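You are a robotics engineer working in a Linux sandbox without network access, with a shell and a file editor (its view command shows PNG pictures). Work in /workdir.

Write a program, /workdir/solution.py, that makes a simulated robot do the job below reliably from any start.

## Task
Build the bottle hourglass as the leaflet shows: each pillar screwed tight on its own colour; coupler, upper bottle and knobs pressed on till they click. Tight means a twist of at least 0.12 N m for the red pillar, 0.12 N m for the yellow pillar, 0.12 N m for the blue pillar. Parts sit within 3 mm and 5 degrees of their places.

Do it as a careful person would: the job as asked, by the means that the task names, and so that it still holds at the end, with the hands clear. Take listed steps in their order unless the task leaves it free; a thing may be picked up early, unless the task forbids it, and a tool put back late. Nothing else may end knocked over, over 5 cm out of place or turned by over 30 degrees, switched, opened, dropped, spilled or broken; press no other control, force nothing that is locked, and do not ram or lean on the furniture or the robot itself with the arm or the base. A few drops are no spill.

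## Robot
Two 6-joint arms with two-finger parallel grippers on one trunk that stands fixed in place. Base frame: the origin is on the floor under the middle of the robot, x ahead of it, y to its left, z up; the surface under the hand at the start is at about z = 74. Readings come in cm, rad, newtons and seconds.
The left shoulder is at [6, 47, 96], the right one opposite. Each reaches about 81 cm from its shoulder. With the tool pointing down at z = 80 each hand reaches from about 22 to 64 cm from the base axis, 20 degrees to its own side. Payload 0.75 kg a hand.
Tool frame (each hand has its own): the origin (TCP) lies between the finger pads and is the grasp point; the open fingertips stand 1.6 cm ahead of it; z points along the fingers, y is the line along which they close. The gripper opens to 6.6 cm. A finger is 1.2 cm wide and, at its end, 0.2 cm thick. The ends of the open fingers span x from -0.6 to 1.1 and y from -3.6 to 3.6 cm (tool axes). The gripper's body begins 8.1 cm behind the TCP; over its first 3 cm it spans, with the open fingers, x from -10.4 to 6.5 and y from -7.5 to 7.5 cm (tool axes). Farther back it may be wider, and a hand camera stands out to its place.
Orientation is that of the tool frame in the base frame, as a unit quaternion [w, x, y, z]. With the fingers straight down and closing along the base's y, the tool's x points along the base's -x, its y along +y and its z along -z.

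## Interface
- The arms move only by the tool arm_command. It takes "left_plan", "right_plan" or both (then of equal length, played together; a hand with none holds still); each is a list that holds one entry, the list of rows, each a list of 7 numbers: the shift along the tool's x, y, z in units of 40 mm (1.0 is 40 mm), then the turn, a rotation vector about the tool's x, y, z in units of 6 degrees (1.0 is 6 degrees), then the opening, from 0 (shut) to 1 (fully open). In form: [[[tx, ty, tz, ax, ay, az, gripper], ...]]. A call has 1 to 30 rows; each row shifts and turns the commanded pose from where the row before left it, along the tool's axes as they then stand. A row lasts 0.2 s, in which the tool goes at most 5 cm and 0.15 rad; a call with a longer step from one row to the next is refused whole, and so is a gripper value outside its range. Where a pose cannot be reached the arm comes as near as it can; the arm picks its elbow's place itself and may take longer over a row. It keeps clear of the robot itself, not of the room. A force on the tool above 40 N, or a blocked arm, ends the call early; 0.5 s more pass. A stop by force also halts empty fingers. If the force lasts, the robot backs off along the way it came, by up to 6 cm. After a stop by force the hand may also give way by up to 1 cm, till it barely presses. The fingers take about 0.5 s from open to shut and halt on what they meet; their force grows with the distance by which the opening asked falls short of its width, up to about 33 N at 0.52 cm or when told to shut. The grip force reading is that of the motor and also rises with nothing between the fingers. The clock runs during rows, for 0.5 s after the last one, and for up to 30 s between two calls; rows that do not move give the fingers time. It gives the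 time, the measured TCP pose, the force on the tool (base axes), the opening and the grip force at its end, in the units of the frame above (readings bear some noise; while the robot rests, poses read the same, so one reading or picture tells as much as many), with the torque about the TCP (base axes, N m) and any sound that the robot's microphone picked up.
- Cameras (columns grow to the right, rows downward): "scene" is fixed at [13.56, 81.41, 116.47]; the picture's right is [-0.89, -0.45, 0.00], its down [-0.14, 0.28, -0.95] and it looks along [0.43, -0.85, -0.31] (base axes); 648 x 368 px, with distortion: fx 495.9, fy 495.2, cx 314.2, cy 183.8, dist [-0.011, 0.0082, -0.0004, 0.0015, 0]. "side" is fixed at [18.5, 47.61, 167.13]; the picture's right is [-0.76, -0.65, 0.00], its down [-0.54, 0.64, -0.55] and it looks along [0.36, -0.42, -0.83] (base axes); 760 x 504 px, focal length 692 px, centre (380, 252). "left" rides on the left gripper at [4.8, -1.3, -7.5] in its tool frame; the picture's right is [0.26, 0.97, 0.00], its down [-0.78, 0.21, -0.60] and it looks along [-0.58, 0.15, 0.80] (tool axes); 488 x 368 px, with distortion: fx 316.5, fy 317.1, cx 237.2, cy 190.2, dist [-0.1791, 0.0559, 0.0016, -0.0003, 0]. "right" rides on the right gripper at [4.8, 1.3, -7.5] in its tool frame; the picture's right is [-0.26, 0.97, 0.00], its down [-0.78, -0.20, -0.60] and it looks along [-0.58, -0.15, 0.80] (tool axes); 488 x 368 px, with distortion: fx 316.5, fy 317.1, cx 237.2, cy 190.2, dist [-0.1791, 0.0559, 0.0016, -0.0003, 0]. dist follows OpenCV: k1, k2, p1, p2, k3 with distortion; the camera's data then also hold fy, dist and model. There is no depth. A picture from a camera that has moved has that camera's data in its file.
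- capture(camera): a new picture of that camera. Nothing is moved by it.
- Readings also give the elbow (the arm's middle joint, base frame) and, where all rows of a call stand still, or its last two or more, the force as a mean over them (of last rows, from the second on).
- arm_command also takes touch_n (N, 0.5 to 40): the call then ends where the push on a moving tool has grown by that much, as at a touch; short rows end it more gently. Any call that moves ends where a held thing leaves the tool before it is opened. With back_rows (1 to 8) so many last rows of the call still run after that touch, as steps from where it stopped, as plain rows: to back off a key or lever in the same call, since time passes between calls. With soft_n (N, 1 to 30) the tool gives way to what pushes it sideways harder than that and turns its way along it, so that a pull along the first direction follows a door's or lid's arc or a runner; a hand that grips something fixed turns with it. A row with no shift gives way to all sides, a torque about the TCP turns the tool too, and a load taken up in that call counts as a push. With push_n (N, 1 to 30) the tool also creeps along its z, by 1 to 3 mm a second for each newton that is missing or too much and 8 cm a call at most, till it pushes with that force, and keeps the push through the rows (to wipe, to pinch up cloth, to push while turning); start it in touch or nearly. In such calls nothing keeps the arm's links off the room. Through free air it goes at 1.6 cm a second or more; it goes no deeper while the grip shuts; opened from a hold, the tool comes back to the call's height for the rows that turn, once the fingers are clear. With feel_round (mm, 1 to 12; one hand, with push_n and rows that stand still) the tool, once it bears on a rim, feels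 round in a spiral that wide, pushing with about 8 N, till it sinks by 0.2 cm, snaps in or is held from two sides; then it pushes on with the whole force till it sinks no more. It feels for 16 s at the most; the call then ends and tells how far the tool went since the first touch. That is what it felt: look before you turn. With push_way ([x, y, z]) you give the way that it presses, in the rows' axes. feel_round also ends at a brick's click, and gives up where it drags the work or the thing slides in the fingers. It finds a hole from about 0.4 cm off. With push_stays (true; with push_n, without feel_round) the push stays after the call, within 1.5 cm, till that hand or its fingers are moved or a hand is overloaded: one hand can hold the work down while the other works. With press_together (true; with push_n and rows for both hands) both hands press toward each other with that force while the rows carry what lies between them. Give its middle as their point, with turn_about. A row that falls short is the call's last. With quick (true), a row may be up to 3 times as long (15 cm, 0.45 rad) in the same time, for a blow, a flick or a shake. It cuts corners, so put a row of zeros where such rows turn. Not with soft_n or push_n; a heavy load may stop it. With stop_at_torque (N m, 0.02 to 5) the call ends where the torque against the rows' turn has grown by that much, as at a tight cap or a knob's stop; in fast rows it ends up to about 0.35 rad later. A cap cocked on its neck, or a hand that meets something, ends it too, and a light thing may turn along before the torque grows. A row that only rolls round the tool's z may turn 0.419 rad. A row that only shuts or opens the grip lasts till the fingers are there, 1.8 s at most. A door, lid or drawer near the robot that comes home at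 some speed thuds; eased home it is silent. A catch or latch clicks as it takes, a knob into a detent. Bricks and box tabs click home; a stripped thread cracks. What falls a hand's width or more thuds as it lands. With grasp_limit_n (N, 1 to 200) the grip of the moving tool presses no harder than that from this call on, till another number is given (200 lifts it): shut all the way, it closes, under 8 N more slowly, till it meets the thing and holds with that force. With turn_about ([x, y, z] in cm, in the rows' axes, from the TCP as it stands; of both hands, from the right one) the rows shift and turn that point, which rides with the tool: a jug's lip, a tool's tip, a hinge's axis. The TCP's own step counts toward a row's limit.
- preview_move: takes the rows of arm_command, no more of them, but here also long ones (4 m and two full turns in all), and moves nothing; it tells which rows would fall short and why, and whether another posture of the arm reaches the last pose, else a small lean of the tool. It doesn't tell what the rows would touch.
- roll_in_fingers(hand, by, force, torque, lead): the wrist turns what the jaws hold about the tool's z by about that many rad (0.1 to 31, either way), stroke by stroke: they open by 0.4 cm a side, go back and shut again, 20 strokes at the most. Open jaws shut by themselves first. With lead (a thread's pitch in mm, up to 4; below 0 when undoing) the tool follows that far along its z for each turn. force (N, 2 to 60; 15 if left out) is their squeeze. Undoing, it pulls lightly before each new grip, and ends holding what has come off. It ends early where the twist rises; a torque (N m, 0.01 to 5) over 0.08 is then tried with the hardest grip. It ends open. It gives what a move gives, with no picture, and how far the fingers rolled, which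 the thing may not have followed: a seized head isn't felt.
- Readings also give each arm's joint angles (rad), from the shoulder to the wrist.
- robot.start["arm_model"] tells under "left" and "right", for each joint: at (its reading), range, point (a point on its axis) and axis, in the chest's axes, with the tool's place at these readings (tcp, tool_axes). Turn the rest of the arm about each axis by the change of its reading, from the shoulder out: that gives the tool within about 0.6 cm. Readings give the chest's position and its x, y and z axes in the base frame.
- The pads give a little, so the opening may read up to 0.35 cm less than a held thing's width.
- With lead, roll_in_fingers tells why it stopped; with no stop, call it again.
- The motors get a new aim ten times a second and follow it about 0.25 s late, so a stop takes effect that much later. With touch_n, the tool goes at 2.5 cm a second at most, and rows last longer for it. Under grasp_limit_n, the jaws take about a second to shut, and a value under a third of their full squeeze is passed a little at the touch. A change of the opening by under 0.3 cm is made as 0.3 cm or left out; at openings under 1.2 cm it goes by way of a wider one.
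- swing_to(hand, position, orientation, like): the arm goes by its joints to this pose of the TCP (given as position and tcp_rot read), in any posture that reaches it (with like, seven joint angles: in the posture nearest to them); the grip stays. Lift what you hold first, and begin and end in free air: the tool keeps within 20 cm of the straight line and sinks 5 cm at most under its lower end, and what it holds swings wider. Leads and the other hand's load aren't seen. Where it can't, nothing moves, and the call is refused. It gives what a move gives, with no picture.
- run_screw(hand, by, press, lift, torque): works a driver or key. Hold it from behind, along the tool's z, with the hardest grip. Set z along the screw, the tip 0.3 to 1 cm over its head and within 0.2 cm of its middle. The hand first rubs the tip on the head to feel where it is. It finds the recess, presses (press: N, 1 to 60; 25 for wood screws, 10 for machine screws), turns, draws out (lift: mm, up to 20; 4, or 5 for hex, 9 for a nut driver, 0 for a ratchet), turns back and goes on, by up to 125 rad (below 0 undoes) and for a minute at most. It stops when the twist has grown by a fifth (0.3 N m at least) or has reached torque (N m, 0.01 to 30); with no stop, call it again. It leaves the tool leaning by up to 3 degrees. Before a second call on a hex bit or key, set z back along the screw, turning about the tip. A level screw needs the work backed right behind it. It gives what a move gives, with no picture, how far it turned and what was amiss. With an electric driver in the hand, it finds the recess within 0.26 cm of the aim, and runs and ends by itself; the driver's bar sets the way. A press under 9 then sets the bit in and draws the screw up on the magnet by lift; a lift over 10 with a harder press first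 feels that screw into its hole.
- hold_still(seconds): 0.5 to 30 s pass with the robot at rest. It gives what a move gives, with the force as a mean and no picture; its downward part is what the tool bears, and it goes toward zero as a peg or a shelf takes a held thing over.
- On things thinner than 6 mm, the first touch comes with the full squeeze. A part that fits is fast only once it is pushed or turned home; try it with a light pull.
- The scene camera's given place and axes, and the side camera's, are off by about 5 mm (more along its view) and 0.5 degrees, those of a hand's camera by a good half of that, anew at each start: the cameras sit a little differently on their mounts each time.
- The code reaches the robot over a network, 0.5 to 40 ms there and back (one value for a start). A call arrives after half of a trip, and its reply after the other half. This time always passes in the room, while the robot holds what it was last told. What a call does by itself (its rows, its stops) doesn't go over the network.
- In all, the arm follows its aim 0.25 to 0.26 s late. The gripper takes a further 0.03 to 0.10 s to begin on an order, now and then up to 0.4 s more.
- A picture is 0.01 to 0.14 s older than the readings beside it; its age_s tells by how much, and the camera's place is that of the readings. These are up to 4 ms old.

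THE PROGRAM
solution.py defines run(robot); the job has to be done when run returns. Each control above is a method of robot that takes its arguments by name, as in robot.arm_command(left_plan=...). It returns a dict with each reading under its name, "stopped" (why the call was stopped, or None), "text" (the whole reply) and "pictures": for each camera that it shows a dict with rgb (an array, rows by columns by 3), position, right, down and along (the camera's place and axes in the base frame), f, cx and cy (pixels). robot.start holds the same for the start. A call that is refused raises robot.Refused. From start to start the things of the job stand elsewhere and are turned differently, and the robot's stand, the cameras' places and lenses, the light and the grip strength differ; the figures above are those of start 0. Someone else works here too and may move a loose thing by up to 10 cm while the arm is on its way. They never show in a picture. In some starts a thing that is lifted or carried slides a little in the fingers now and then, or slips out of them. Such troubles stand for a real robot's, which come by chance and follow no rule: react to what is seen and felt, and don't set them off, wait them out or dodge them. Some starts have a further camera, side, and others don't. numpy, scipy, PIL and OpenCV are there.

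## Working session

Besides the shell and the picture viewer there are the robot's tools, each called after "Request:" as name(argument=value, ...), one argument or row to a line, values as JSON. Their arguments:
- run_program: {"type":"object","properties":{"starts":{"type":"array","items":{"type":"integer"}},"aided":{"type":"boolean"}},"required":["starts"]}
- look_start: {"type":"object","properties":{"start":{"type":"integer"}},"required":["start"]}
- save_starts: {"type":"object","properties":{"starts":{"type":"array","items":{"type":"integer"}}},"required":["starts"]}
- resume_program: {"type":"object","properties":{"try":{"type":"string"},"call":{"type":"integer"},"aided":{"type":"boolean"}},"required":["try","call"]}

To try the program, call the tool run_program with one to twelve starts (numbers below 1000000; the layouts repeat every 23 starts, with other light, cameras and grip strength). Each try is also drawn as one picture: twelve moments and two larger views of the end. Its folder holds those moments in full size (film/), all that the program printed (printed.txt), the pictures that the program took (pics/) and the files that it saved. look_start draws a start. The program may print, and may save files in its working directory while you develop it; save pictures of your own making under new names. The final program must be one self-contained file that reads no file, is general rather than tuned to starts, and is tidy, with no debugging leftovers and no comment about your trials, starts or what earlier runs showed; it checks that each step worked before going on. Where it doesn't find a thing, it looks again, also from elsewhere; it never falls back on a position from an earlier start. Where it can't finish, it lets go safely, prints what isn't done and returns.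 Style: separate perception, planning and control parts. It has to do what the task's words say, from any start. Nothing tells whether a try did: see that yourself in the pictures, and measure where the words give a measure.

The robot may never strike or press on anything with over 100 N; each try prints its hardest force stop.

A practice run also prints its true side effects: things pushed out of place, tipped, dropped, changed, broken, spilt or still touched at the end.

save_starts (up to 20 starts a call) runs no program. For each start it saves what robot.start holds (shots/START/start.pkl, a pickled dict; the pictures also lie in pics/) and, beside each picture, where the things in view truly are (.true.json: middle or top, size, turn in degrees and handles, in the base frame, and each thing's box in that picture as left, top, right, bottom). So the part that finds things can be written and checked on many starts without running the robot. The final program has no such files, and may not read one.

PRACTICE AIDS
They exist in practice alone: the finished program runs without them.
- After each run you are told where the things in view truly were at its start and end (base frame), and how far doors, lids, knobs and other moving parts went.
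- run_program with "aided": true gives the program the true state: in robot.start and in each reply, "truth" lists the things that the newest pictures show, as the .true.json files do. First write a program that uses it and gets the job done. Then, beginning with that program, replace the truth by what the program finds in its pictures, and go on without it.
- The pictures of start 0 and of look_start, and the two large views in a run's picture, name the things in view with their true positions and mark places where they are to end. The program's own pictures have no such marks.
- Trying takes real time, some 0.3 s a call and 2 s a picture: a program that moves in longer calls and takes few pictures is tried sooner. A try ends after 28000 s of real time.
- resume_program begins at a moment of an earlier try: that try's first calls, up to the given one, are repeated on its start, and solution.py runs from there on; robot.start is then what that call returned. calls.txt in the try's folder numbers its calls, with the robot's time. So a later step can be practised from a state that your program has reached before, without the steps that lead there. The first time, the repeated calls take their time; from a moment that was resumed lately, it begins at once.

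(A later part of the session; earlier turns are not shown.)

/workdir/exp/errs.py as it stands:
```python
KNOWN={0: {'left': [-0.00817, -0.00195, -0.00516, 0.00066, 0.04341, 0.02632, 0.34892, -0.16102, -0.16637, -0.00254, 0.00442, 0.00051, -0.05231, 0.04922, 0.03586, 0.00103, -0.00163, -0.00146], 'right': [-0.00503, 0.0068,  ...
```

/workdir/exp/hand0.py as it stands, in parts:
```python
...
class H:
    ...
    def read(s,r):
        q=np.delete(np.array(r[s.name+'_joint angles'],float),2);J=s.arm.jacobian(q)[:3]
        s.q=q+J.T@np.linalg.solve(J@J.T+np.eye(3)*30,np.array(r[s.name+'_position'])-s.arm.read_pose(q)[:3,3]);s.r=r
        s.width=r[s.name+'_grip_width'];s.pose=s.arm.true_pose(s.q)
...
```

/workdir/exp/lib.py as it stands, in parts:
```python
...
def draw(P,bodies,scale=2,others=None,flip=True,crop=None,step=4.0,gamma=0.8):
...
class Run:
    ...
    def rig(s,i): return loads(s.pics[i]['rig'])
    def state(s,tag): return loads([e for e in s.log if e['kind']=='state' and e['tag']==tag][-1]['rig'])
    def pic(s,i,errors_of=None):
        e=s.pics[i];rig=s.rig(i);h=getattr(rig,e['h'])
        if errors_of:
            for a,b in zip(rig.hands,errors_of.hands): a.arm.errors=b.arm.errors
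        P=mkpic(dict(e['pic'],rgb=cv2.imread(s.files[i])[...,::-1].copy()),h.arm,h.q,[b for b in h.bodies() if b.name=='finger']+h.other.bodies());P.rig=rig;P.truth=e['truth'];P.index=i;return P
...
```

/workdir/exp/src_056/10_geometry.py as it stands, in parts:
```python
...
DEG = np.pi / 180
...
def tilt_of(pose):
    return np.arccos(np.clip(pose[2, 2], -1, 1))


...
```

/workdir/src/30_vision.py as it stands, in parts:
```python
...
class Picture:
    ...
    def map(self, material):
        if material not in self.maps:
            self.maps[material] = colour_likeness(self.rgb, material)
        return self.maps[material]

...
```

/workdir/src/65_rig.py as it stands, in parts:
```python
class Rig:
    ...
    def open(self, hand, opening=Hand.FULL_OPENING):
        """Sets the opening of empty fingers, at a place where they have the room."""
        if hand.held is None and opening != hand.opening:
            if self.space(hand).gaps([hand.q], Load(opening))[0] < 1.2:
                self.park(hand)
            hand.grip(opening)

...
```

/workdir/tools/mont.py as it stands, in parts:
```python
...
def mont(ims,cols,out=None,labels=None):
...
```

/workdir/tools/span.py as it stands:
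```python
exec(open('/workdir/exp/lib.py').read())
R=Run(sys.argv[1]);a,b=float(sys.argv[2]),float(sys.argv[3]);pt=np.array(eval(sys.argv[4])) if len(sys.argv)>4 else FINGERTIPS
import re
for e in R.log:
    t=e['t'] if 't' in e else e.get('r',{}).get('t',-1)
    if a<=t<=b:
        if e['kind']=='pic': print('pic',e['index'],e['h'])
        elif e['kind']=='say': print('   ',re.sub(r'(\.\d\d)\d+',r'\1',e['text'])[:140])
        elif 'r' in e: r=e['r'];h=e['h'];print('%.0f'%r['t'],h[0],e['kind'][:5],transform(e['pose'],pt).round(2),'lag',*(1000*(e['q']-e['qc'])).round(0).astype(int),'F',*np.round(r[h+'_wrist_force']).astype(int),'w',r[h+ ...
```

Request:
run_program(
  starts=[231,235,236,237,246,247,248,250,252],
)

```text
start 231: the program ran to its end; ended at 1374 s after 1053 calls; force stops 0; side effects: none; picture: runs/057_start231/film.png
truly, at the start (base frame, cm): hourglass foot middle [46.3, -2.0, 75.1], turned -107.0 degrees; brass collar middle [39.4, 27.0, 74.4], turned -173.0 degrees; brass collar middle [62.0, 28.3, 75.0], turned 112.0 degrees; brass collar middle [62.1, 20.5, 75.0], turned -175.0 degrees; three-armed yoke middle [51.6, 18.5, 76.0], turned 90.0 degrees; cork cup middle [49.1, -38.7, 75.7], turned -164.0 degrees; cork cup middle [40.9, -34.2, 75.7], turned -103.0 degrees; sand-filled mini bottle middle [56.4, -28.7, 79.1], turned 117.0 degrees; red pillar middle [65.0, 24.0, 86.0], turned -90.0 degrees; ball knob middle [53.0, 34.9, 75.7], turned -78.0 degrees; yellow pillar middle [65.0, 16.0, 86.0], turned -90.0 degrees; ball knob middle [57.3, 32.0, 75.7], turned 155.0 degrees; blue pillar middle [65.0, 32.0, 86.0], turned -90.0 degrees; ball knob middle [46.7, 27.3, 75.7], turned 77.0 degrees; neck coupler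 middle [46.4, -22.9, 76.1], turned -8.0 degrees; empty mini bottle middle [58.1, -38.3, 79.1], turned -103.0 degrees
truly, at the end (base frame, cm): hourglass foot middle [32.0, 4.3, 75.1], turned -91.0 degrees; brass collar middle [29.1, -0.5, 96.7], turned -62.0 degrees; brass collar middle [29.3, 9.2, 96.7], turned 74.0 degrees; brass collar middle [37.6, 4.1, 96.7], turned 146.0 degrees; three-armed yoke middle [31.3, 3.1, 95.8], turned 149.0 degrees; cork cup middle [32.0, 4.2, 76.4], turned -114.0 degrees; cork cup middle [32.0, 4.3, 94.9], turned 143.0 degrees; sand-filled mini bottle middle [32.0, 4.2, 81.1], turned -141.0 degrees; red pillar middle [37.6, 4.1, 86.8], turned -124.0 degrees; ball knob middle [37.6, 4.1, 98.3], turned -44.0 degrees; yellow pillar middle [29.3, 9.2, 86.8], turned -122.0 degrees; ball knob middle [29.3, 9.2, 98.3], turned 111.0 degrees; blue pillar middle [29.1, -0.5, 86.8], turned -32.0 degrees; ball knob middle [29.1, -0.5, 98.3], turned -173.0 degrees; neck coupler middle [32.0, 4.2, 85.7], turned -13.0 degrees; empty mini bottle middle [32.0, 4.2, 90.3], turned -67.0 degrees
Setback: the red pillar does not go onto its seat

start 235: the program ran to its end; ended at 1955 s after 1384 calls; force stops 0; side effects: hourglass knob0 is still touched; picture: runs/057_start235/film.png
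truly, at the start (base frame, cm): hourglass foot middle [45.7, -2.1, 75.1], turned 94.0 degrees; brass collar middle [58.0, 28.1, 75.0], turned -54.0 degrees; brass collar middle [60.1, 15.6, 75.0], turned 41.0 degrees; brass collar middle [44.0, 38.0, 74.4], turned -11.0 degrees; three-armed yoke middle [51.6, 18.5, 76.0], turned 90.0 degrees; cork cup middle [41.2, -31.1, 75.7], turned -101.0 degrees; cork cup middle [45.3, -38.6, 75.7], turned -80.0 degrees; sand-filled mini bottle middle [61.1, -25.9, 79.1], turned -133.0 degrees; red pillar middle [65.0, 24.0, 86.0], turned -90.0 degrees; ball knob middle [34.0, 28.1, 75.1], turned 90.0 degrees; yellow pillar middle [65.0, 16.0, 86.0], turned -90.0 degrees; ball knob middle [43.2, 17.5, 75.7], turned -19.0 degrees; blue pillar middle [65.0, 32.0, 86.0], turned -90.0 degrees; ball knob middle [61.3, 34.9, 75.7], turned -171.0 degrees; neck coupler middle [53.1, -28.6, 76.1], turned 125.0 degrees; empty mini bottle middle [53.1, -36.8, 79.1], turned -120.0 degrees
truly, at the end (base frame, cm): hourglass foot middle [31.8, 4.9, 75.1], turned 103.0 degrees; brass collar middle [33.5, 10.2, 96.7], turned -101.0 degrees; brass collar middle [35.6, 0.8, 96.7], turned 18.0 degrees; brass collar middle [26.4, 3.6, 96.7], turned 175.0 degrees; three-armed yoke middle [30.5, 4.6, 95.8], turned 103.0 degrees; cork cup middle [31.8, 4.9, 76.4], turned 74.0 degrees; cork cup middle [31.8, 4.8, 94.9], turned 135.0 degrees; sand-filled mini bottle middle [31.8, 4.8, 81.1], turned -54.0 degrees; red pillar middle [26.4, 3.6, 86.8], turned -139.0 degrees; ball knob middle [33.2, 10.9, 102.2], turned -151.0 degrees; yellow pillar middle [35.6, 0.8, 86.8], turned -163.0 degrees; ball knob middle [35.6, 0.8, 98.3], turned -73.0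 degrees; blue pillar middle [33.5, 10.2, 86.8], turned -147.0 degrees; ball knob middle [26.4, 3.6, 98.3], turned -128.0 degrees; neck coupler middle [31.8, 4.8, 85.7], turned -178.0 degrees; empty mini bottle middle [31.8, 4.9, 90.3], turned -23.0 degrees
Setback: the knob on the blue pillar does not go onto its seat
Setback: the knob on the blue pillar does not go onto its seat
Setback: the knob on the blue pillar does not go onto its seat
Setback: the knob on the blue pillar does not go onto its seat
Setback: the knob on the blue pillar does not go onto its seat
Setback: the knob on the blue pillar does not go onto its seat
Setback: the knob on the blue pillar does not go onto its seat
Setback: the knob on the blue pillar does not go onto its seat

start 236: the program ran to its end; ended at 1413 s after 1104 calls; force stops 0; side effects: hourglass knob2 is still touched; picture: runs/057_start236/film.png
truly, at the start (base frame, cm): hourglass foot middle [56.6, 0.8, 75.1], turned 178.0 degrees; brass collar middle [39.2, 22.2, 74.4], turned -79.0 degrees; brass collar middle [42.8, 26.0, 75.0], turned 93.0 degrees; brass collar middle [55.4, 28.9, 75.0], turned 73.0 degrees; three-armed yoke middle [51.6, 18.5, 76.0], turned 90.0 degrees; cork cup middle [61.5, -21.3, 75.7], turned 178.0 degrees; cork cup middle [41.5, -30.1, 75.7], turned -111.0 degrees; sand-filled mini bottle middle [52.7, -21.9, 79.1], turned 32.0 degrees; red pillar middle [65.0, 24.0, 86.0], turned -90.0 degrees; ball knob middle [42.7, 17.7, 75.7], turned -86.0 degrees; yellow pillar middle [65.0, 16.0, 86.0], turned -90.0 degrees; ball knob middle [60.0, 17.0, 75.7], turned -48.0 degrees; blue pillar middle [65.0, 32.0, 86.0], turned -90.0 degrees; ball knob middle [59.7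, 34.3, 75.7], turned -167.0 degrees; neck coupler middle [49.3, -34.0, 76.1], turned -23.0 degrees; empty mini bottle middle [58.0, -36.5, 79.1], turned -111.0 degrees
truly, at the end (base frame, cm): hourglass foot middle [33.8, 6.2, 75.1], turned 153.0 degrees; brass collar middle [39.0, 22.3, 74.4], turned -79.0 degrees; brass collar middle [42.6, 28.3, 75.0], turned 90.0 degrees; brass collar middle [31.3, 1.2, 96.7], turned 25.0 degrees; three-armed yoke middle [33.2, 5.0, 95.8], turned 153.0 degrees; cork cup middle [33.8, 6.2, 76.4], turned -79.0 degrees; cork cup middle [33.8, 6.2, 94.9], turned 121.0 degrees; sand-filled mini bottle middle [33.8, 6.2, 81.1], turned 129.0 degrees; red pillar middle [31.3, 1.2, 86.8], turned -142.0 degrees; ball knob middle [42.0, 20.0, 75.7], turned -90.0 degrees; yellow pillar middle [39.4, 6.5, 86.8], turned -149.0 degrees; ball knob middle [59.2, 18.1, 75.7], turned -51.0 degrees; blue pillar middle [30.7, 10.9, 86.8], turned -127.0 degrees; ball knob middle [39.3, 7.3, 101.6], turned 52.0 degrees; neck coupler middle [33.8, 6.2, 85.7], turned 69.0 degrees; empty mini bottle middle [33.8, 6.2, 90.3], turned -58.0 degrees
Setback: the fingers missed the collar on the yellow pillar
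Setback: the fingers missed the collar on the yellow pillar
Setback: the collar on the yellow pillar is no longer where it was
Setback: the collar on the yellow pillar is not seen over its seat
Backing off: the left arm fell short
Setback: the collar on the yellow pillar does not go onto its seat
Setback: there is no place for the collar on the yellow pillar
Setback: there is no place for the collar on the yellow pillar
Setback: there is no place for the collar on the yellow pillar

start 237: the program ran to its end; ended at 1522 s after 1167 calls; force stops 0; side effects: none; picture: runs/057_start237/film.png
truly, at the start (base frame, cm): hourglass foot middle [46.0, -11.3, 75.1], turned -96.0 degrees; brass collar middle [53.2, 18.1, 75.0], turned -176.0 degrees; brass collar middle [54.4, 28.4, 74.4], turned -3.0 degrees; brass collar middle [42.6, 12.8, 75.0], turned 163.0 degrees; three-armed yoke middle [51.6, 8.5, 76.0], turned 90.0 degrees; cork cup middle [40.8, -26.4, 75.7], turned 133.0 degrees; cork cup middle [43.3, -44.4, 75.7], turned -92.0 degrees; sand-filled mini bottle middle [60.2, -36.0, 79.1], turned 83.0 degrees; red pillar middle [65.0, 14.0, 86.0], turned -90.0 degrees; ball knob middle [49.1, 25.3, 75.7], turned 31.0 degrees; yellow pillar middle [65.0, 6.0, 86.0], turned -90.0 degrees; ball knob middle [60.8, 16.3, 75.7], turned 22.0 degrees; blue pillar middle [65.0, 22.0, 86.0], turned -90.0 degrees; ball knob middle [61.0, 10.6, 75.7], turned 137.0 degrees; neck coupler middle [51.0, -30.4, 76.1], turned -17.0 degrees; empty mini bottle middle [50.9, -43.1, 79.1], turned 177.0 degrees
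truly, at the end (base frame, cm): hourglass foot middle [21.1, 2.1, 75.1], turned -90.0 degrees; brass collar middle [18.3, 6.9, 96.7], turned 158.0 degrees; brass collar middle [26.7, 2.1, 96.7], turned 41.0 degrees; brass collar middle [18.4, -2.8, 96.7], turned 80.0 degrees; three-armed yoke middle [20.4, 3.2, 95.8], turned 31.0 degrees; cork cup middle [21.1, 2.1, 76.4], turned -18.0 degrees; cork cup middle [21.1, 2.1, 94.9], turned -28.0 degrees; sand-filled mini bottle middle [21.2, 2.1, 81.1], turned -115.0 degrees; red pillar middle [26.7, 2.1, 86.8], turned -122.0 degrees; ball knob middle [18.4, -2.8, 98.3], turned -139.0 degrees; yellow pillar middle [18.3, 6.9, 86.8], turned -125.0 degrees; ball knob middle [26.7, 2.1, 98.3], turned -22.0 degrees; blue pillar middle [18.4, -2.8, 86.8], turned -22.0 degrees; ball knob middle [18.3, 6.9, 98.3], turned 104.0 degrees; neck coupler middle [21.2, 2.1, 85.7], turned 38.0 degrees; empty mini bottle middle [21.2, 2.1, 90.3], turned -121.0 degrees
Setback: the blue pillar does not go onto its seat
Setback: the lower cup cannot be seated as it is held
Setback: the coupler does not go onto its seat

start 246: the program ran to its end; ended at 1905 s after 1352 calls; force stops 0; side effects: hourglass knob0 is still touched; picture: runs/057_start246/film.png
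truly, at the start (base frame, cm): hourglass foot middle [55.8, -0.9, 75.1], turned 76.0 degrees; brass collar middle [54.0, 30.1, 75.0], turned -138.0 degrees; brass collar middle [51.0, 38.4, 74.4], turned 0.0 degrees; brass collar middle [60.8, 25.4, 75.0], turned -86.0 degrees; three-armed yoke middle [51.0, 18.0, 76.0], turned 90.0 degrees; cork cup middle [56.3, -17.3, 75.7], turned -121.0 degrees; cork cup middle [45.7, -33.6, 75.7], turned -93.0 degrees; sand-filled mini bottle middle [64.1, -20.5, 79.1], turned -93.0 degrees; red pillar middle [64.4, 23.5, 86.0], turned -90.0 degrees; ball knob middle [63.4, 42.8, 75.1], turned 138.0 degrees; yellow pillar middle [64.4, 15.5, 86.0], turned -90.0 degrees; ball knob middle [59.4, 20.3, 75.7], turned 79.0 degrees; blue pillar middle [64.4, 31.5, 86.0], turned -90.0 degrees; ball knob middle [58.2, 35.0, 75.7], turned 75.0 degrees; neck coupler middle [36.5, -16.7, 75.4], turned 94.0 degrees; empty mini bottle middle [61.4, -30.4, 79.1], turned -84.0 degrees
truly, at the end (base frame, cm): hourglass foot middle [30.6, 4.8, 75.1], turned 83.0 degrees; brass collar middle [32.7, -0.3, 96.7], turned -177.0 degrees; brass collar middle [25.1, 5.6, 96.7], turned 175.0 degrees; brass collar middle [34.0, 9.3, 96.7], turned -125.0 degrees; three-armed yoke middle [31.4, 5.9, 95.8], turned -38.0 degrees; cork cup middle [30.6, 4.8, 76.4], turned -44.0 degrees; cork cup middle [30.6, 4.8, 94.9], turned 112.0 degrees; sand-filled mini bottle middle [30.6, 4.8, 81.1], turned -49.0 degrees; red pillar middle [25.0, 5.6, 86.8], turned -159.0 degrees; ball knob middle [25.1, 6.8, 101.8], turned 60.0 degrees; yellow pillar middle [32.7, -0.3, 86.8], turned -157.0 degrees; ball knob middle [59.5, 20.3, 75.7], turned 79.0 degrees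; blue pillar middle [34.0, 9.3, 86.8], turned -130.0 degrees; ball knob middle [58.3, 35.0, 75.7], turned 75.0 degrees; neck coupler middle [30.6, 4.8, 85.7], turned -111.0 degrees; empty mini bottle middle [30.6, 4.8, 90.3], turned 3.0 degrees
Setback: the lower cup cannot be seated as it is held
Setback: the knob on the red pillar does not go onto its seat
Setback: the knob on the red pillar does not go onto its seat
Setback: the knob on the red pillar does not go onto its seat
Setback: the knob on the red pillar does not go onto its seat
Setback: the knob on the red pillar does not go onto its seat
Setback: the knob on the red pillar does not go onto its seat
Setback: the knob on the red pillar does not go onto its seat
Setback: the knob on the red pillar does not go onto its seat

start 247: the program ran to its end; ended at 1375 s after 1035 calls; force stops 0; side effects: none; picture: runs/057_start247/film.png
truly, at the start (base frame, cm): hourglass foot middle [49.0, 1.0, 75.1], turned 92.0 degrees; brass collar middle [61.0, 33.2, 75.0], turned -4.0 degrees; brass collar middle [55.6, 32.3, 75.0], turned 14.0 degrees; brass collar middle [42.6, 21.9, 75.0], turned -136.0 degrees; three-armed yoke middle [51.6, 18.5, 76.0], turned 90.0 degrees; cork cup middle [49.7, -13.3, 75.7], turned -114.0 degrees; cork cup middle [46.9, -32.0, 75.7], turned -89.0 degrees; sand-filled mini bottle middle [45.8, -23.7, 79.1], turned -97.0 degrees; red pillar middle [65.0, 24.0, 86.0], turned -90.0 degrees; ball knob middle [61.0, 26.7, 75.7], turned -155.0 degrees; yellow pillar middle [65.0, 16.0, 86.0], turned -90.0 degrees; ball knob middle [59.9, 18.0, 75.7], turned -114.0 degrees; blue pillar middle [65.0, 32.0, 86.0], turned -90.0 degrees; ball knob middle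 [61.2, 44.1, 75.0], turned -149.0 degrees; neck coupler middle [66.2, -26.4, 76.1], turned 39.0 degrees; empty mini bottle middle [57.8, -30.3, 79.1], turned -109.0 degrees
truly, at the end (base frame, cm): hourglass foot middle [31.0, 5.1, 75.1], turned 87.0 degrees; brass collar middle [33.6, 0.1, 96.7], turned -51.0 degrees; brass collar middle [25.5, 5.3, 96.7], turned -41.0 degrees; brass collar middle [34.1, 9.8, 96.7], turned -8.0 degrees; three-armed yoke middle [29.7, 5.1, 95.8], turned 87.0 degrees; cork cup middle [31.0, 5.1, 76.4], turned -38.0 degrees; cork cup middle [31.0, 5.1, 94.9], turned -51.0 degrees; sand-filled mini bottle middle [31.0, 5.1, 81.1], turned -67.0 degrees; red pillar middle [25.4, 5.3, 86.8], turned -162.0 degrees; ball knob middle [25.4, 5.3, 98.3], turned 148.0 degrees; yellow pillar middle [33.6, 0.1, 86.8], turned -165.0 degrees; ball knob middle [33.6, 0.1, 98.3], turned -136.0 degrees; blue pillar middle [34.1, 9.8, 86.8], turned -131.0 degrees; ball knob middle [34.1, 9.8, 98.3], turned -81.0 degrees; neck coupler middle [31.0, 5.1, 85.7], turned -113.0 degrees; empty mini bottle middle [31.0, 5.1, 90.3], turned -20.0 degrees

start 248: the program ran to its end; ended at 1379 s after 1041 calls; force stops 1, the hardest at 40 N; side effects: none; picture: runs/057_start248/film.png
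truly, at the start (base frame, cm): hourglass foot middle [52.6, -2.6, 75.1], turned 8.0 degrees; brass collar middle [44.1, 17.9, 75.0], turned -68.0 degrees; brass collar middle [39.8, 29.5, 74.4], turned 113.0 degrees; brass collar middle [40.0, 38.2, 74.4], turned -73.0 degrees; three-armed yoke middle [52.1, 17.3, 76.0], turned 90.0 degrees; cork cup middle [51.2, -35.8, 75.7], turned -16.0 degrees; cork cup middle [41.3, -38.0, 75.7], turned -81.0 degrees; sand-filled mini bottle middle [55.3, -24.2, 79.1], turned -77.0 degrees; red pillar middle [65.5, 22.7, 86.0], turned -90.0 degrees; ball knob middle [57.2, 33.4, 75.7], turned -108.0 degrees; yellow pillar middle [65.4, 14.7, 86.0], turned -90.0 degrees; ball knob middle [54.8, 27.2, 75.7], turned -88.0 degrees; blue pillar middle [65.5, 30.7, 86.0], turned -90.0 degrees; ball knob middle [61.8, 28.5, 75.7], turned 14.0 degrees; neck coupler middle [62.1, -29.4, 76.1], turned -64.0 degrees; empty mini bottle middle [47.1, -26.8, 79.1], turned 55.0 degrees
truly, at the end (base frame, cm): hourglass foot middle [31.5, 5.3, 75.1], turned 15.0 degrees; brass collar middle [36.9, 3.9, 96.7], turned -84.0 degrees; brass collar middle [30.1, 10.7, 96.7], turned -120.0 degrees; brass collar middle [27.5, 1.4, 96.7], turned -121.0 degrees; three-armed yoke middle [31.2, 6.6, 95.8], turned 15.0 degrees; cork cup middle [31.5, 5.3, 76.4], turned -28.0 degrees; cork cup middle [31.5, 5.3, 94.9], turned 170.0 degrees; sand-filled mini bottle middle [31.4, 5.3, 81.1], turned -50.0 degrees; red pillar middle [30.1, 10.8, 86.8], turned -132.0 degrees; ball knob middle [30.1, 10.8, 98.3], turned 59.0 degrees; yellow pillar middle [27.5, 1.4, 86.8], turned -78.0 degrees; ball knob middle [36.9, 3.9, 98.3], turned -92.0 degrees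; blue pillar middle [36.9, 3.9, 86.8], turned 158.0 degrees; ball knob middle [27.5, 1.4, 98.3], turned -11.0 degrees; neck coupler middle [31.4, 5.3, 85.7], turned -34.0 degrees; empty mini bottle middle [31.4, 5.3, 90.3], turned -22.0 degrees
Setback: the right arm was stopped in row 26 (right hand): the force on the tool passed its limit at 40 N (the readings are from after the stop); the commanded pose is now the measured one

start 250: the program ran to its end; ended at 1389 s after 1055 calls; force stops 1, the hardest at 40 N; side effects: none; picture: runs/057_start250/film.png
truly, at the start (base frame, cm): hourglass foot middle [46.0, -0.1, 75.1], turned -90.0 degrees; brass collar middle [39.2, 16.9, 75.0], turned -136.0 degrees; brass collar middle [39.6, 24.5, 75.0], turned -139.0 degrees; brass collar middle [41.0, 38.3, 75.0], turned 90.0 degrees; three-armed yoke middle [48.5, 21.4, 76.0], turned 85.0 degrees; cork cup middle [47.8, -23.8, 75.7], turned -33.0 degrees; cork cup middle [45.4, -38.4, 75.7], turned -76.0 degrees; sand-filled mini bottle middle [57.4, -24.5, 79.1], turned 19.0 degrees; red pillar middle [62.2, 25.8, 86.0], turned -95.0 degrees; ball knob middle [44.5, 32.1, 75.7], turned 177.0 degrees; yellow pillar middle [61.6, 17.8, 86.0], turned -95.0 degrees; ball knob middle [54.5, 35.5, 75.7], turned -120.0 degrees; blue pillar middle [62.9, 33.8, 86.0], turned -95.0 degrees; ball knob middle [61.9, 11.8, 75.2], turned 175.0 degrees; neck coupler middle [65.2, -26.4, 76.1], turned -168.0 degrees; empty mini bottle middle [57.2, -34.3, 79.1], turned 21.0 degrees
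truly, at the end (base frame, cm): hourglass foot middle [32.3, 6.2, 75.1], turned -102.0 degrees; brass collar middle [28.5, 2.0, 96.7], turned -51.0 degrees; brass collar middle [30.5, 11.5, 96.7], turned 179.0 degrees; brass collar middle [37.7, 5.0, 96.7], turned -102.0 degrees; three-armed yoke middle [31.3, 5.1, 95.8], turned 138.0 degrees; cork cup middle [32.2, 6.1, 76.4], turned 18.0 degrees; cork cup middle [32.3, 6.1, 94.9], turned 130.0 degrees; sand-filled mini bottle middle [32.3, 6.1, 81.1], turned 102.0 degrees; red pillar middle [37.7, 5.0, 86.8], turned -166.0 degrees; ball knob middle [37.7, 5.0, 98.3], turned -26.0 degrees; yellow pillar middle [30.5, 11.5, 86.8], turned -137.0 degrees; ball knob middle [30.5, 11.5, 98.3], turned -164.0 degrees; blue pillar middle [28.5, 2.0, 86.8], turned -19.0 degrees; ball knob middle [28.5, 2.0, 98.3], turned -173.0 degrees; neck coupler middle [32.3, 6.1, 85.7], turned -98.0 degrees; empty mini bottle middle [32.2, 6.1, 90.3], turned 58.0 degrees
Setback: the right arm was stopped in row 26 (right hand): the force on the tool passed its limit at 40 N (the readings are from after the stop); the commanded pose is now the measured one

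start 252: the program ran to its end; ended at 1444 s after 1111 calls; force stops 0; side effects: none; picture: runs/057_start252/film.png
truly, at the start (base frame, cm): hourglass foot middle [55.2, -3.6, 75.1], turned -1.0 degrees; brass collar middle [60.9, 26.2, 75.0], turned -124.0 degrees; brass collar middle [52.5, 33.9, 75.0], turned 112.0 degrees; brass collar middle [48.3, 11.9, 75.0], turned 107.0 degrees; three-armed yoke middle [57.3, 17.2, 76.0], turned 90.0 degrees; cork cup middle [51.9, -19.0, 75.7], turned -16.0 degrees; cork cup middle [45.1, -37.0, 75.7], turned -81.0 degrees; sand-filled mini bottle middle [58.1, -27.7, 79.1], turned -20.0 degrees; red pillar middle [70.7, 22.6, 86.0], turned -90.0 degrees; ball knob middle [44.9, 21.8, 75.1], turned 63.0 degrees; yellow pillar middle [70.6, 14.6, 86.0], turned -90.0 degrees; ball knob middle [47.1, 38.2, 75.1], turned 92.0 degrees; blue pillar middle [70.7, 30.6, 86.0], turned -90.0 degrees; ball knob middle [65.7, 18.2, 75.7], turned 84.0 degrees; neck coupler middle [49.7, -26.0, 76.1], turned 6.0 degrees; empty mini bottle middle [62.6, -34.3, 79.1], turned -81.0 degrees
truly, at the end (base frame, cm): hourglass foot middle [33.0, 6.9, 75.1], turned 17.0 degrees; brass collar middle [29.2, 2.8, 96.7], turned -167.0 degrees; brass collar middle [31.3, 12.2, 96.7], turned 139.0 degrees; brass collar middle [38.4, 5.7, 96.7], turned 95.0 degrees; three-armed yoke middle [32.5, 8.2, 95.8], turned 17.0 degrees; cork cup middle [32.9, 6.9, 76.4], turned 103.0 degrees; cork cup middle [32.9, 6.9, 94.9], turned 136.0 degrees; sand-filled mini bottle middle [32.9, 6.9, 81.1], turned 68.0 degrees; red pillar middle [31.3, 12.2, 86.8], turned -142.0 degrees; ball knob middle [29.2, 2.8, 98.3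], turned -180.0 degrees; yellow pillar middle [29.2, 2.8, 86.8], turned -88.0 degrees; ball knob middle [38.4, 5.7, 98.3], turned -92.0 degrees; blue pillar middle [38.4, 5.7, 86.8], turned 128.0 degrees; ball knob middle [31.3, 12.2, 98.3], turned 48.0 degrees; neck coupler middle [32.9, 6.9, 85.7], turned 27.0 degrees; empty mini bottle middle [32.9, 6.9, 90.3], turned -29.0 degrees
Setback: something keeps the fingers from the collar on the blue pillar
Setback: something keeps the fingers from the knob on the yellow pillar
```

```bash
cd /workdir; python tools/summ.py '057*' | cut -c1-260 | grep -v END
```

```text
== 057_start231 layout 1
 149 red 1.22 1.3 25 .96~~ E[.25 -.25 -.03]s~~ E[.27 -.18 -.1]s~ E[.32 -.31 .01]s !!206 red pillar does not go onto its seat~ E[-.01 -.03 -.44] P2.0 [.12 .16 .02] S.82 [-.06 .13 .03] .67
1144 knob red 2.08 2.0 75 .81~ E[-.04 .03 -.3] P17 [-.17 .28 -1.1] S.83 [.01 -.04 .13] 1.04 S.83 [-.03 -.03 .2] .10~ P17 [-. .09 -.29]* TOP True
1292 knob blue 2.08 2.0 75 .87~ E[-.04 .04 -.37] P17 [-.04 .22 -1.2] S.65 [-.04 -.03 .16] .53 S.77 [-.01 -. .11] .30~ P20 [. .06 -.17]* TOP True
== 057_start235 layout 5
 301 yellow 1.21 1.3 15 .98~~ E[.06 -.41 -.05]s~ E[.07 -.03 -.42] P2.0 [.18 .04 .02] S.83 [-.13 -.13 .01] .86
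 630 lower cup .42 .4 27 .73 FIF~ E[.03 .01 -.25]s P2.0 [.07 -.07 .07] S.59 [-.03 -.08 -.09] 1.01
1280 knob blue 2.06 2.0 15 .59 FIF~ E[.14 -.1 .04]s~ E[.28 -.14 .03]s~ E[.24 -.18 .07]s !!1368 knob on blue pillar does not go onto~~ E[.11 -.17 .01]s~ E[.07 -.18 .02]s~ E[-.05 -.1 -.06]s !!1459 knob on blue pillar does not go onto~ E[.02 -.02 -.02]s~ E[-.02 .
== 057_start236 layout 6
 !!missing ['knob on the blue pillar']~~
 334 yellow 1.22 1.3 25 .92~~ E[.17 -.22 -.02]s~~~ E[-.01 . -.49] P2.0 [.09 .17 -.04] S.81 [.12 -.03 .07] .11
 504 blue 1.22 1.3 25 .99~~~ E[.28 -.28 .03]s~ E[.03 -.01 -.34] P2.0 [-.01 .04 .1] S.78 [.04 -. .07] .18
 710 lower cup .36 .4 32 .98 FIF~ E[.07 .09 -.24]s P2.0 [.03 -.02 .07] S.64 [-.04 -. -.05] .60
1146 collar yellow .0 1.8 70 .44 !!1147 fingers missed collar on yellow 
1171 collar yellow .0 1.8 70 .39 !!1173 fingers missed collar on yellow  !!1195 collar on yellow pillar is no longer
1215 collar yellow 1.99 1.8 70 .50 FIF FIF FIF~ E[.09 .02 .58] FIF FIF !!1261 collar on yellow pillar is not seen  FIF FIF FIF FIF~~~~~ E[.15 .07 .38] FIF FIF FIF~~~ E[.16 -.06 .34] FIF FIF FIF~~~~~ E[.24 .07 .28]s !!1412 collar on yellow pillar does not go  !
== 057_start237 layout 7
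 448 blue 1.23 1.3 35 .89~ E[.15 -.06 .01]s~ E[.26 -.05 .01]s~~~ E[.21 -.1 -.]s !!503 blue pillar does not go onto its seat~~~ E[.02 .03 -.45] P2.0 [-.02 .07 -.01] S.78 [-.04 .02 .05] .08
 647 lower cup .28 .4 29 .81 FIF !!674 lower cup cannot be seated as it is held
 826 coupler 2.66 2.6 27 .67~~~~~ E[-.08 .34 .51]~~ E[.11 .19 .41]~~ E[-.07 .35 .43] !!885 coupler does not go onto its seat~~~~ E[-.15 .36 .25]s~~~~~ E[-.2 .48 .27]s~~~~ E[-.17 .08 .1]s P11 [-.22 -. -.09]* S.77 [.01 .05 -.02] .76
1023 empty bottle 4.2 4.2 70 .99 FIF~ E[.05 .01 -.55] P20 [-.05 -.17 -.43]* S.67 [.1 .02 -.04] 1.37
1248 collar yellow 1.85 1.8 80 .41~ E[-.09 -.09 -.12]s~~ E[.04 -.07 -.25]s P2.0 [.01 . -.37] S.57 [-.01 .04 -.16] 1.79
== 057_start246 layout 16
 636 lower cup .38 .4 27 .71 FIF !!661 lower cup cannot be seated as it is held
1197 knob red 2.06 2.0 75 .51~ E[.15 -.31 .14]s FIF~ E[.11 -.26 .05]s~ E[.04 -.12 .13]s !!1266 knob on red pillar does not go onto ~ E[.07 -.14 .15]s FIF~ E[.09 .06 .16]s~~ E[.06 -.15 .09]s !!1364 knob on red pillar does not go onto ~ E[.04 -.06 .15]s FIF~~ E[
== 057_start247 layout 17
 309 yellow 1.21 1.3 15 .98~ E[.16 -.28 -.07]s~ E[.07 -.03 -.44] P2.0 [-.08 -.04 .] S.76 [-.01 -.04 .] .24
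 629 lower cup .4 .4 27 .76 FIF~ E[-.01 .14 -.25] P2.0 [-.14 .04 -.05] S.65 [-.03 -.15 -.09] 1.30
== 057_start248 layout 18
 623 lower cup .41 .4 29 .79 FIF !!644 right arm was stopped in row 26 (right h FIF FIF~ E[.06 .12 -.2]s P2.0 [.07 -.1 -.] S.63 [-.2 .05 -.07] 1.41
 765 coupler 2.67 2.6 27 .27~~~ E[.04 .11 .06]s~~~~ E[.14 .02 -.25]s P17 [-.45 -.06 -.32]* FIF S.74 [.12 .18 .04] .38
== 057_start250 layout 20
 146 red 1.22 1.3 25 .99~~~~ E[.11 -.31 -.02]s~~~ E[-.02 .02 -.38] P2.0 [.25 .17 -.] S.78 [-.04 -.03 .04] .14
 460 blue 1.22 1.3 35 .89~ E[.17 -.01 .02]s~~~~~ E[-.02 .05 -.43] P2.0 [-.11 -.02 .02] S.76 [-.01 -.03 .1] .07
 656 lower cup .43 .4 32 .99 FIF !!670 right arm was stopped in row 26 (right h FIF FIF~ E[.03 .14 -.02]s FIF~ E[-.09 .27 -.13]s P2.0 [-.16 .18 .04] S.59 [. .11 -.08] .62
== 057_start252 layout 22
 151 red 1.19 1.3 25 .83~~~ E[.29 -.31 -.02]s~ E[.12 -.29 -.02]s~ E[.03 -.05 -.46] P2.0 [.01 . -.01] S.77 [.24 .1 .03] 1.88
1042 collar yellow 1.86 1.8 70 .33~~ E[. .05 -.5] P2.0 [-. .04 -.16] S.56 [-.01 -.01 -.04] 1.57 !!1097 something keeps fingers from collar 
1166 knob red 2.0 2.0 65 .79~ E[.06 . -.46] P20 [-.18 .27 -1.22] S.66 [.04 .02 .22] .39 S.85 [.05 .03 .24] .91~ P17 [.01 .01 -.29]* TOP True !!1253 something keeps fingers from knob on
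1272 knob yellow 2.07 2.0 75 .88~ E[-.01 -.06 -.12]s P20 [-.19 .09 -.87] S.77 [-.04 .01 .17] .75 S.71 [-.01 -.01 .17] .39~ P17 [.03 .11 -.16]* TOP True
1370 knob blue 2.08 2.0 75 .66~ E[.09 -.17 -.05]s P17 [-.09 .13 -1.13] S.73 [.05 -.02 .22] .35 S.88 [.03 -.03 .17] .21~ P20 [.03 .07 -.38]* TOP True
```

```bash
cd /workdir; cat > tools/part.py <<'E'
# part.py RUN partindex t0 t1 [half] [n]: crops round a part (model as known after the next picture's fit)
exec(open('/workdir/exp/lib.py').read())
R=Run(sys.argv[1]);k=int(sys.argv[2]);a,b=map(float,sys.argv[3:5]);half=float(sys.argv[5]) if len(sys.argv)>5 else 2.5;n=int(sys.argv[6]) if len(sys.argv)>6 else 10
ims=[];L=[]
for i in [p['index'] for p in R.pics if a<=p['t']<=b][:n]:
    P=R.pic(i);c=P.rig.parts[k]
    if c.pose is None: continue
    ims.append(draw(P,[c],3,P.rig.things,crop=(c.middle,half,280)));L.append(f"{i} {R.pics[i]['h']} {R.pics[i]['t']} t{tilt_of(c.pose)/DEG:.0f}")
mont(ims,5,'/workdir/v/a.png',L)
E
python tools/part.py 057_start235 14 1255 1345 2.5 15; python tools/span.py 057_start235 1255 1345 | grep -v -E "swing|rows|pic" | tr '\n' ';' | tr -s ' '
```

```text
 took knob on the blue pillar 2.06 2.0 15 0.59; SETBACK the left arm refused a move: it found no way there; nothing moved; find_in_fingers 0.40; sight [(64, 0.7), (74, 0.59)]; bring [ 0.05 -0.01 0.01 0.37 0.26 0. ]; SETBACK the left arm refused a move: it found no way there; nothing moved; sight [(317, 0.76), (77, 0.6)]; bring [ 0.48 -0.47 0.1 -0. 0. -0. ]; sight [(1476, 0.71), (201, 0.72), (165, 0.6)]; sight [(1471, 0.71), (199, 0.71), (163, 0.64)]; land [-0.03 0.04 0. ] 0.08; enter [0. 0. 0.] [ 0.14 -0.1 0.04]; stir [ 0.15 -0.1 0.05] [-2.7 7.6 5.5]; sight [(1475, 0.7), (200, 0.69), (162, 0.65)];
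```

View /workdir/v/a.png

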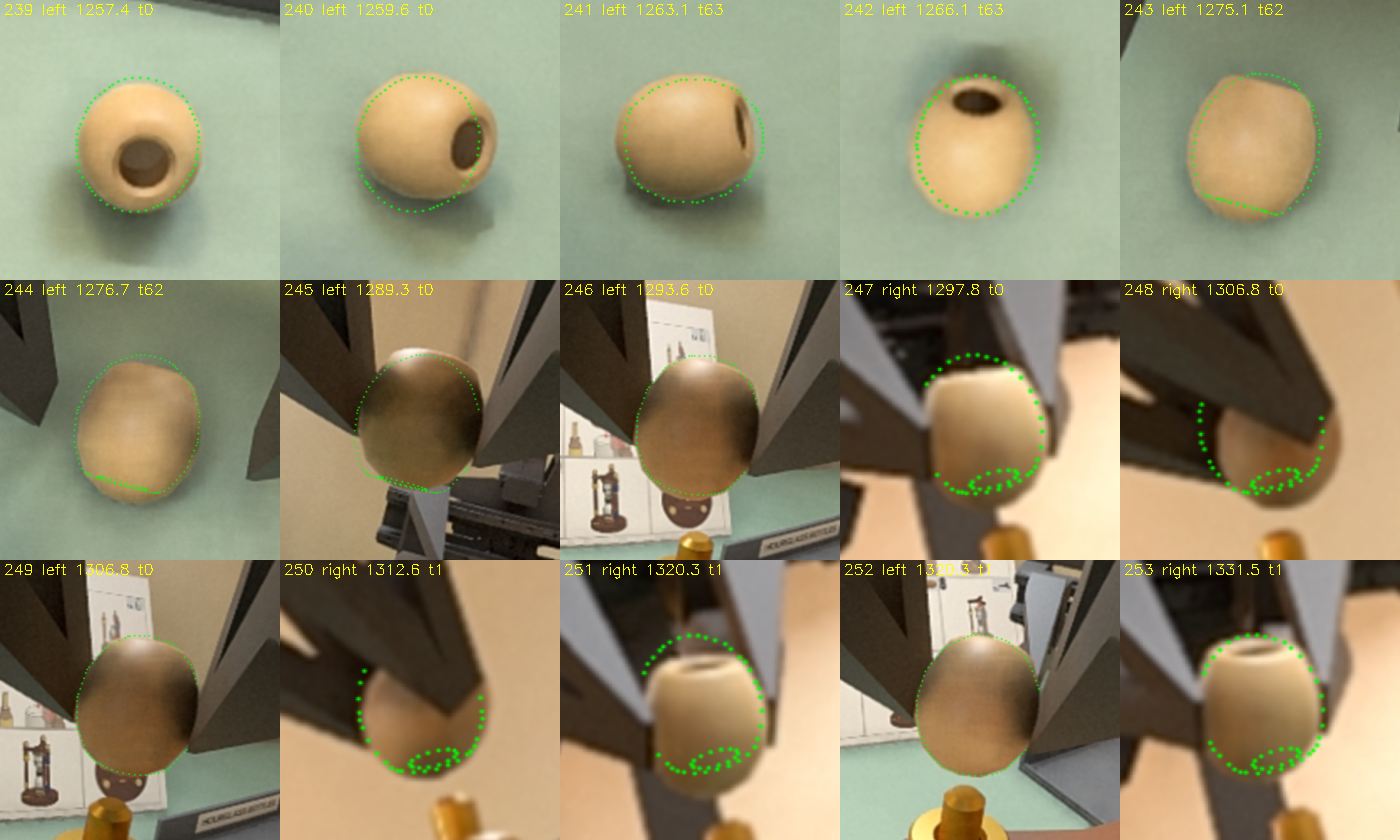

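```bash
cd /workdir; python tools/part.py 057_start246 12 1135 1240 2.5 15; python tools/span.py 057_start246 1135 1240 | grep -v -E "swing|rows|pic" | tr '\n' ';' | tr -s ' '
```

```text
 took collar on the blue pillar 1.86 1.8 70 0.15; sight [(378, 0.75), (114, 0.63)]; bring [ 0.13 -0.15 -0.09 -0.02 -0. 0. ]; sight [(1210, 0.72), (233, 0.71), (210, 0.58)]; land [0.02 0.04 0. ] 0.26; enter [0. 0. 0.] [-0.05 -0.01 -0.68]; press 2.0 [-0.03 0.06 -0.04] [-0.1 2.1 -4.4] 1.86 ; sight [(817, 0.72), (141, 0.61)]; seated collar on the blue pillar 0.60 [ 0. -0.04 -0.09] 0.45; TRUTH collar on the blue pillar [] []; took knob on the red pillar 2.06 2.0 75 0.51; sight [(905, 0.72), (69, 0.79)]; bring [ 0.12 -0.05 -0.07 -0. 0. 0. ]; sight [(1753, 0.67), (192, 0.7), (196, 0.62)]; land [ 0.01 -0.05 0. ] 0.23; enter [0. 0. 0.] [ 0.15 -0.31 0.14]; stir [ 0.07 -0.25 0.17] [-1.8 0.8 0.4]; find_in_fingers 0.48; sight [(1597, 0.68), (173, 0.73), (208, 0.56)];
```

View /workdir/v/a.png

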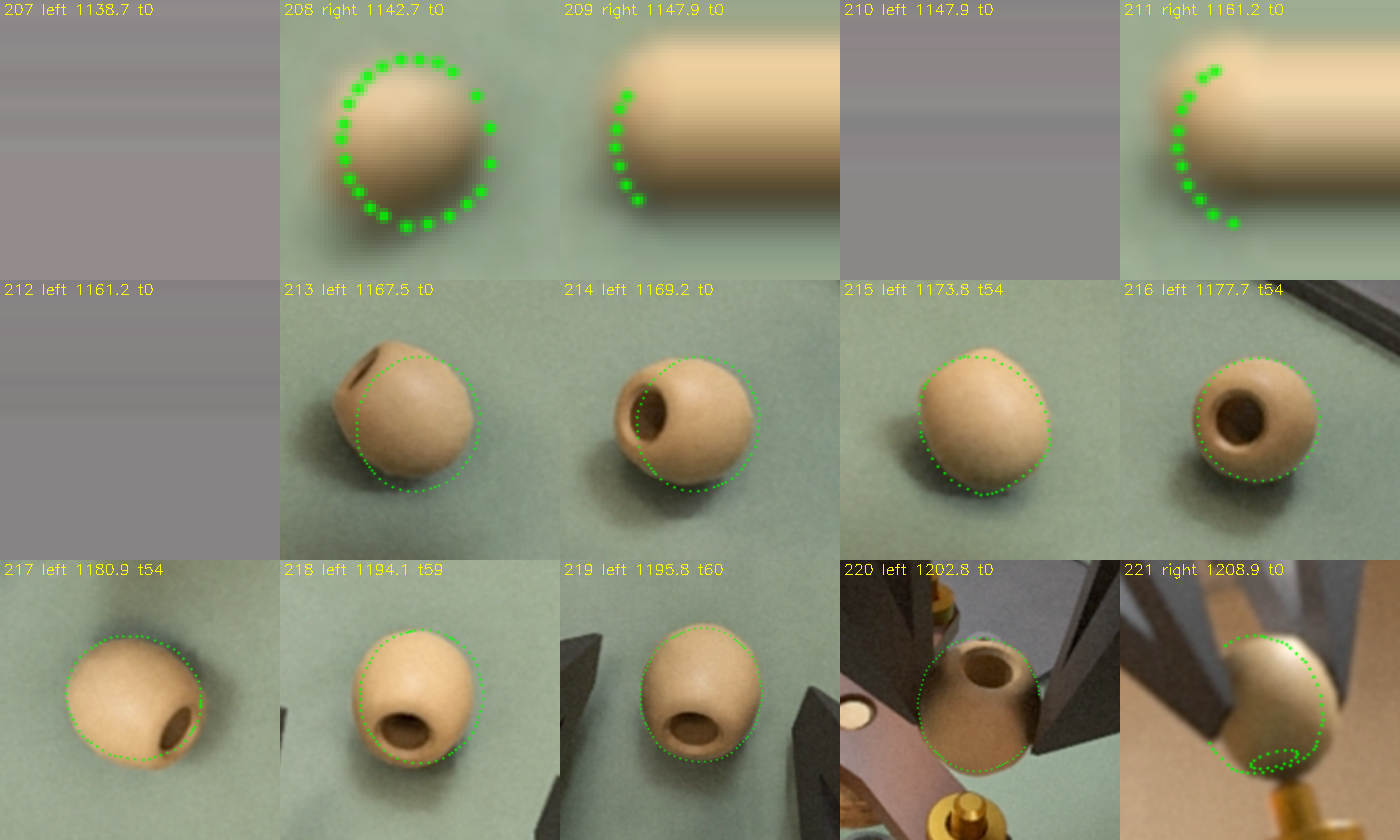

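```bash
cd /workdir; python tools/part.py 057_start236 10 1125 1216 3 15; python - <<'E'
exec(open('/workdir/exp/lib.py').read())
R=Run('057_start236');S=R.state('surveyed')
for p in S.parts[9:]: print(p.name,None if p.pose is None else p.middle)
E
```

```text
collar on the red pillar [55.58 29.32 74.4 ]
collar on the yellow pillar [60.69 34.83 74.41]
collar on the blue pillar [42.91 26.36 74.4 ]
knob on the red pillar [42.94 17.88 75.16]
knob on the yellow pillar [60.47 17.29 75.16]
knob on the blue pillar None
```

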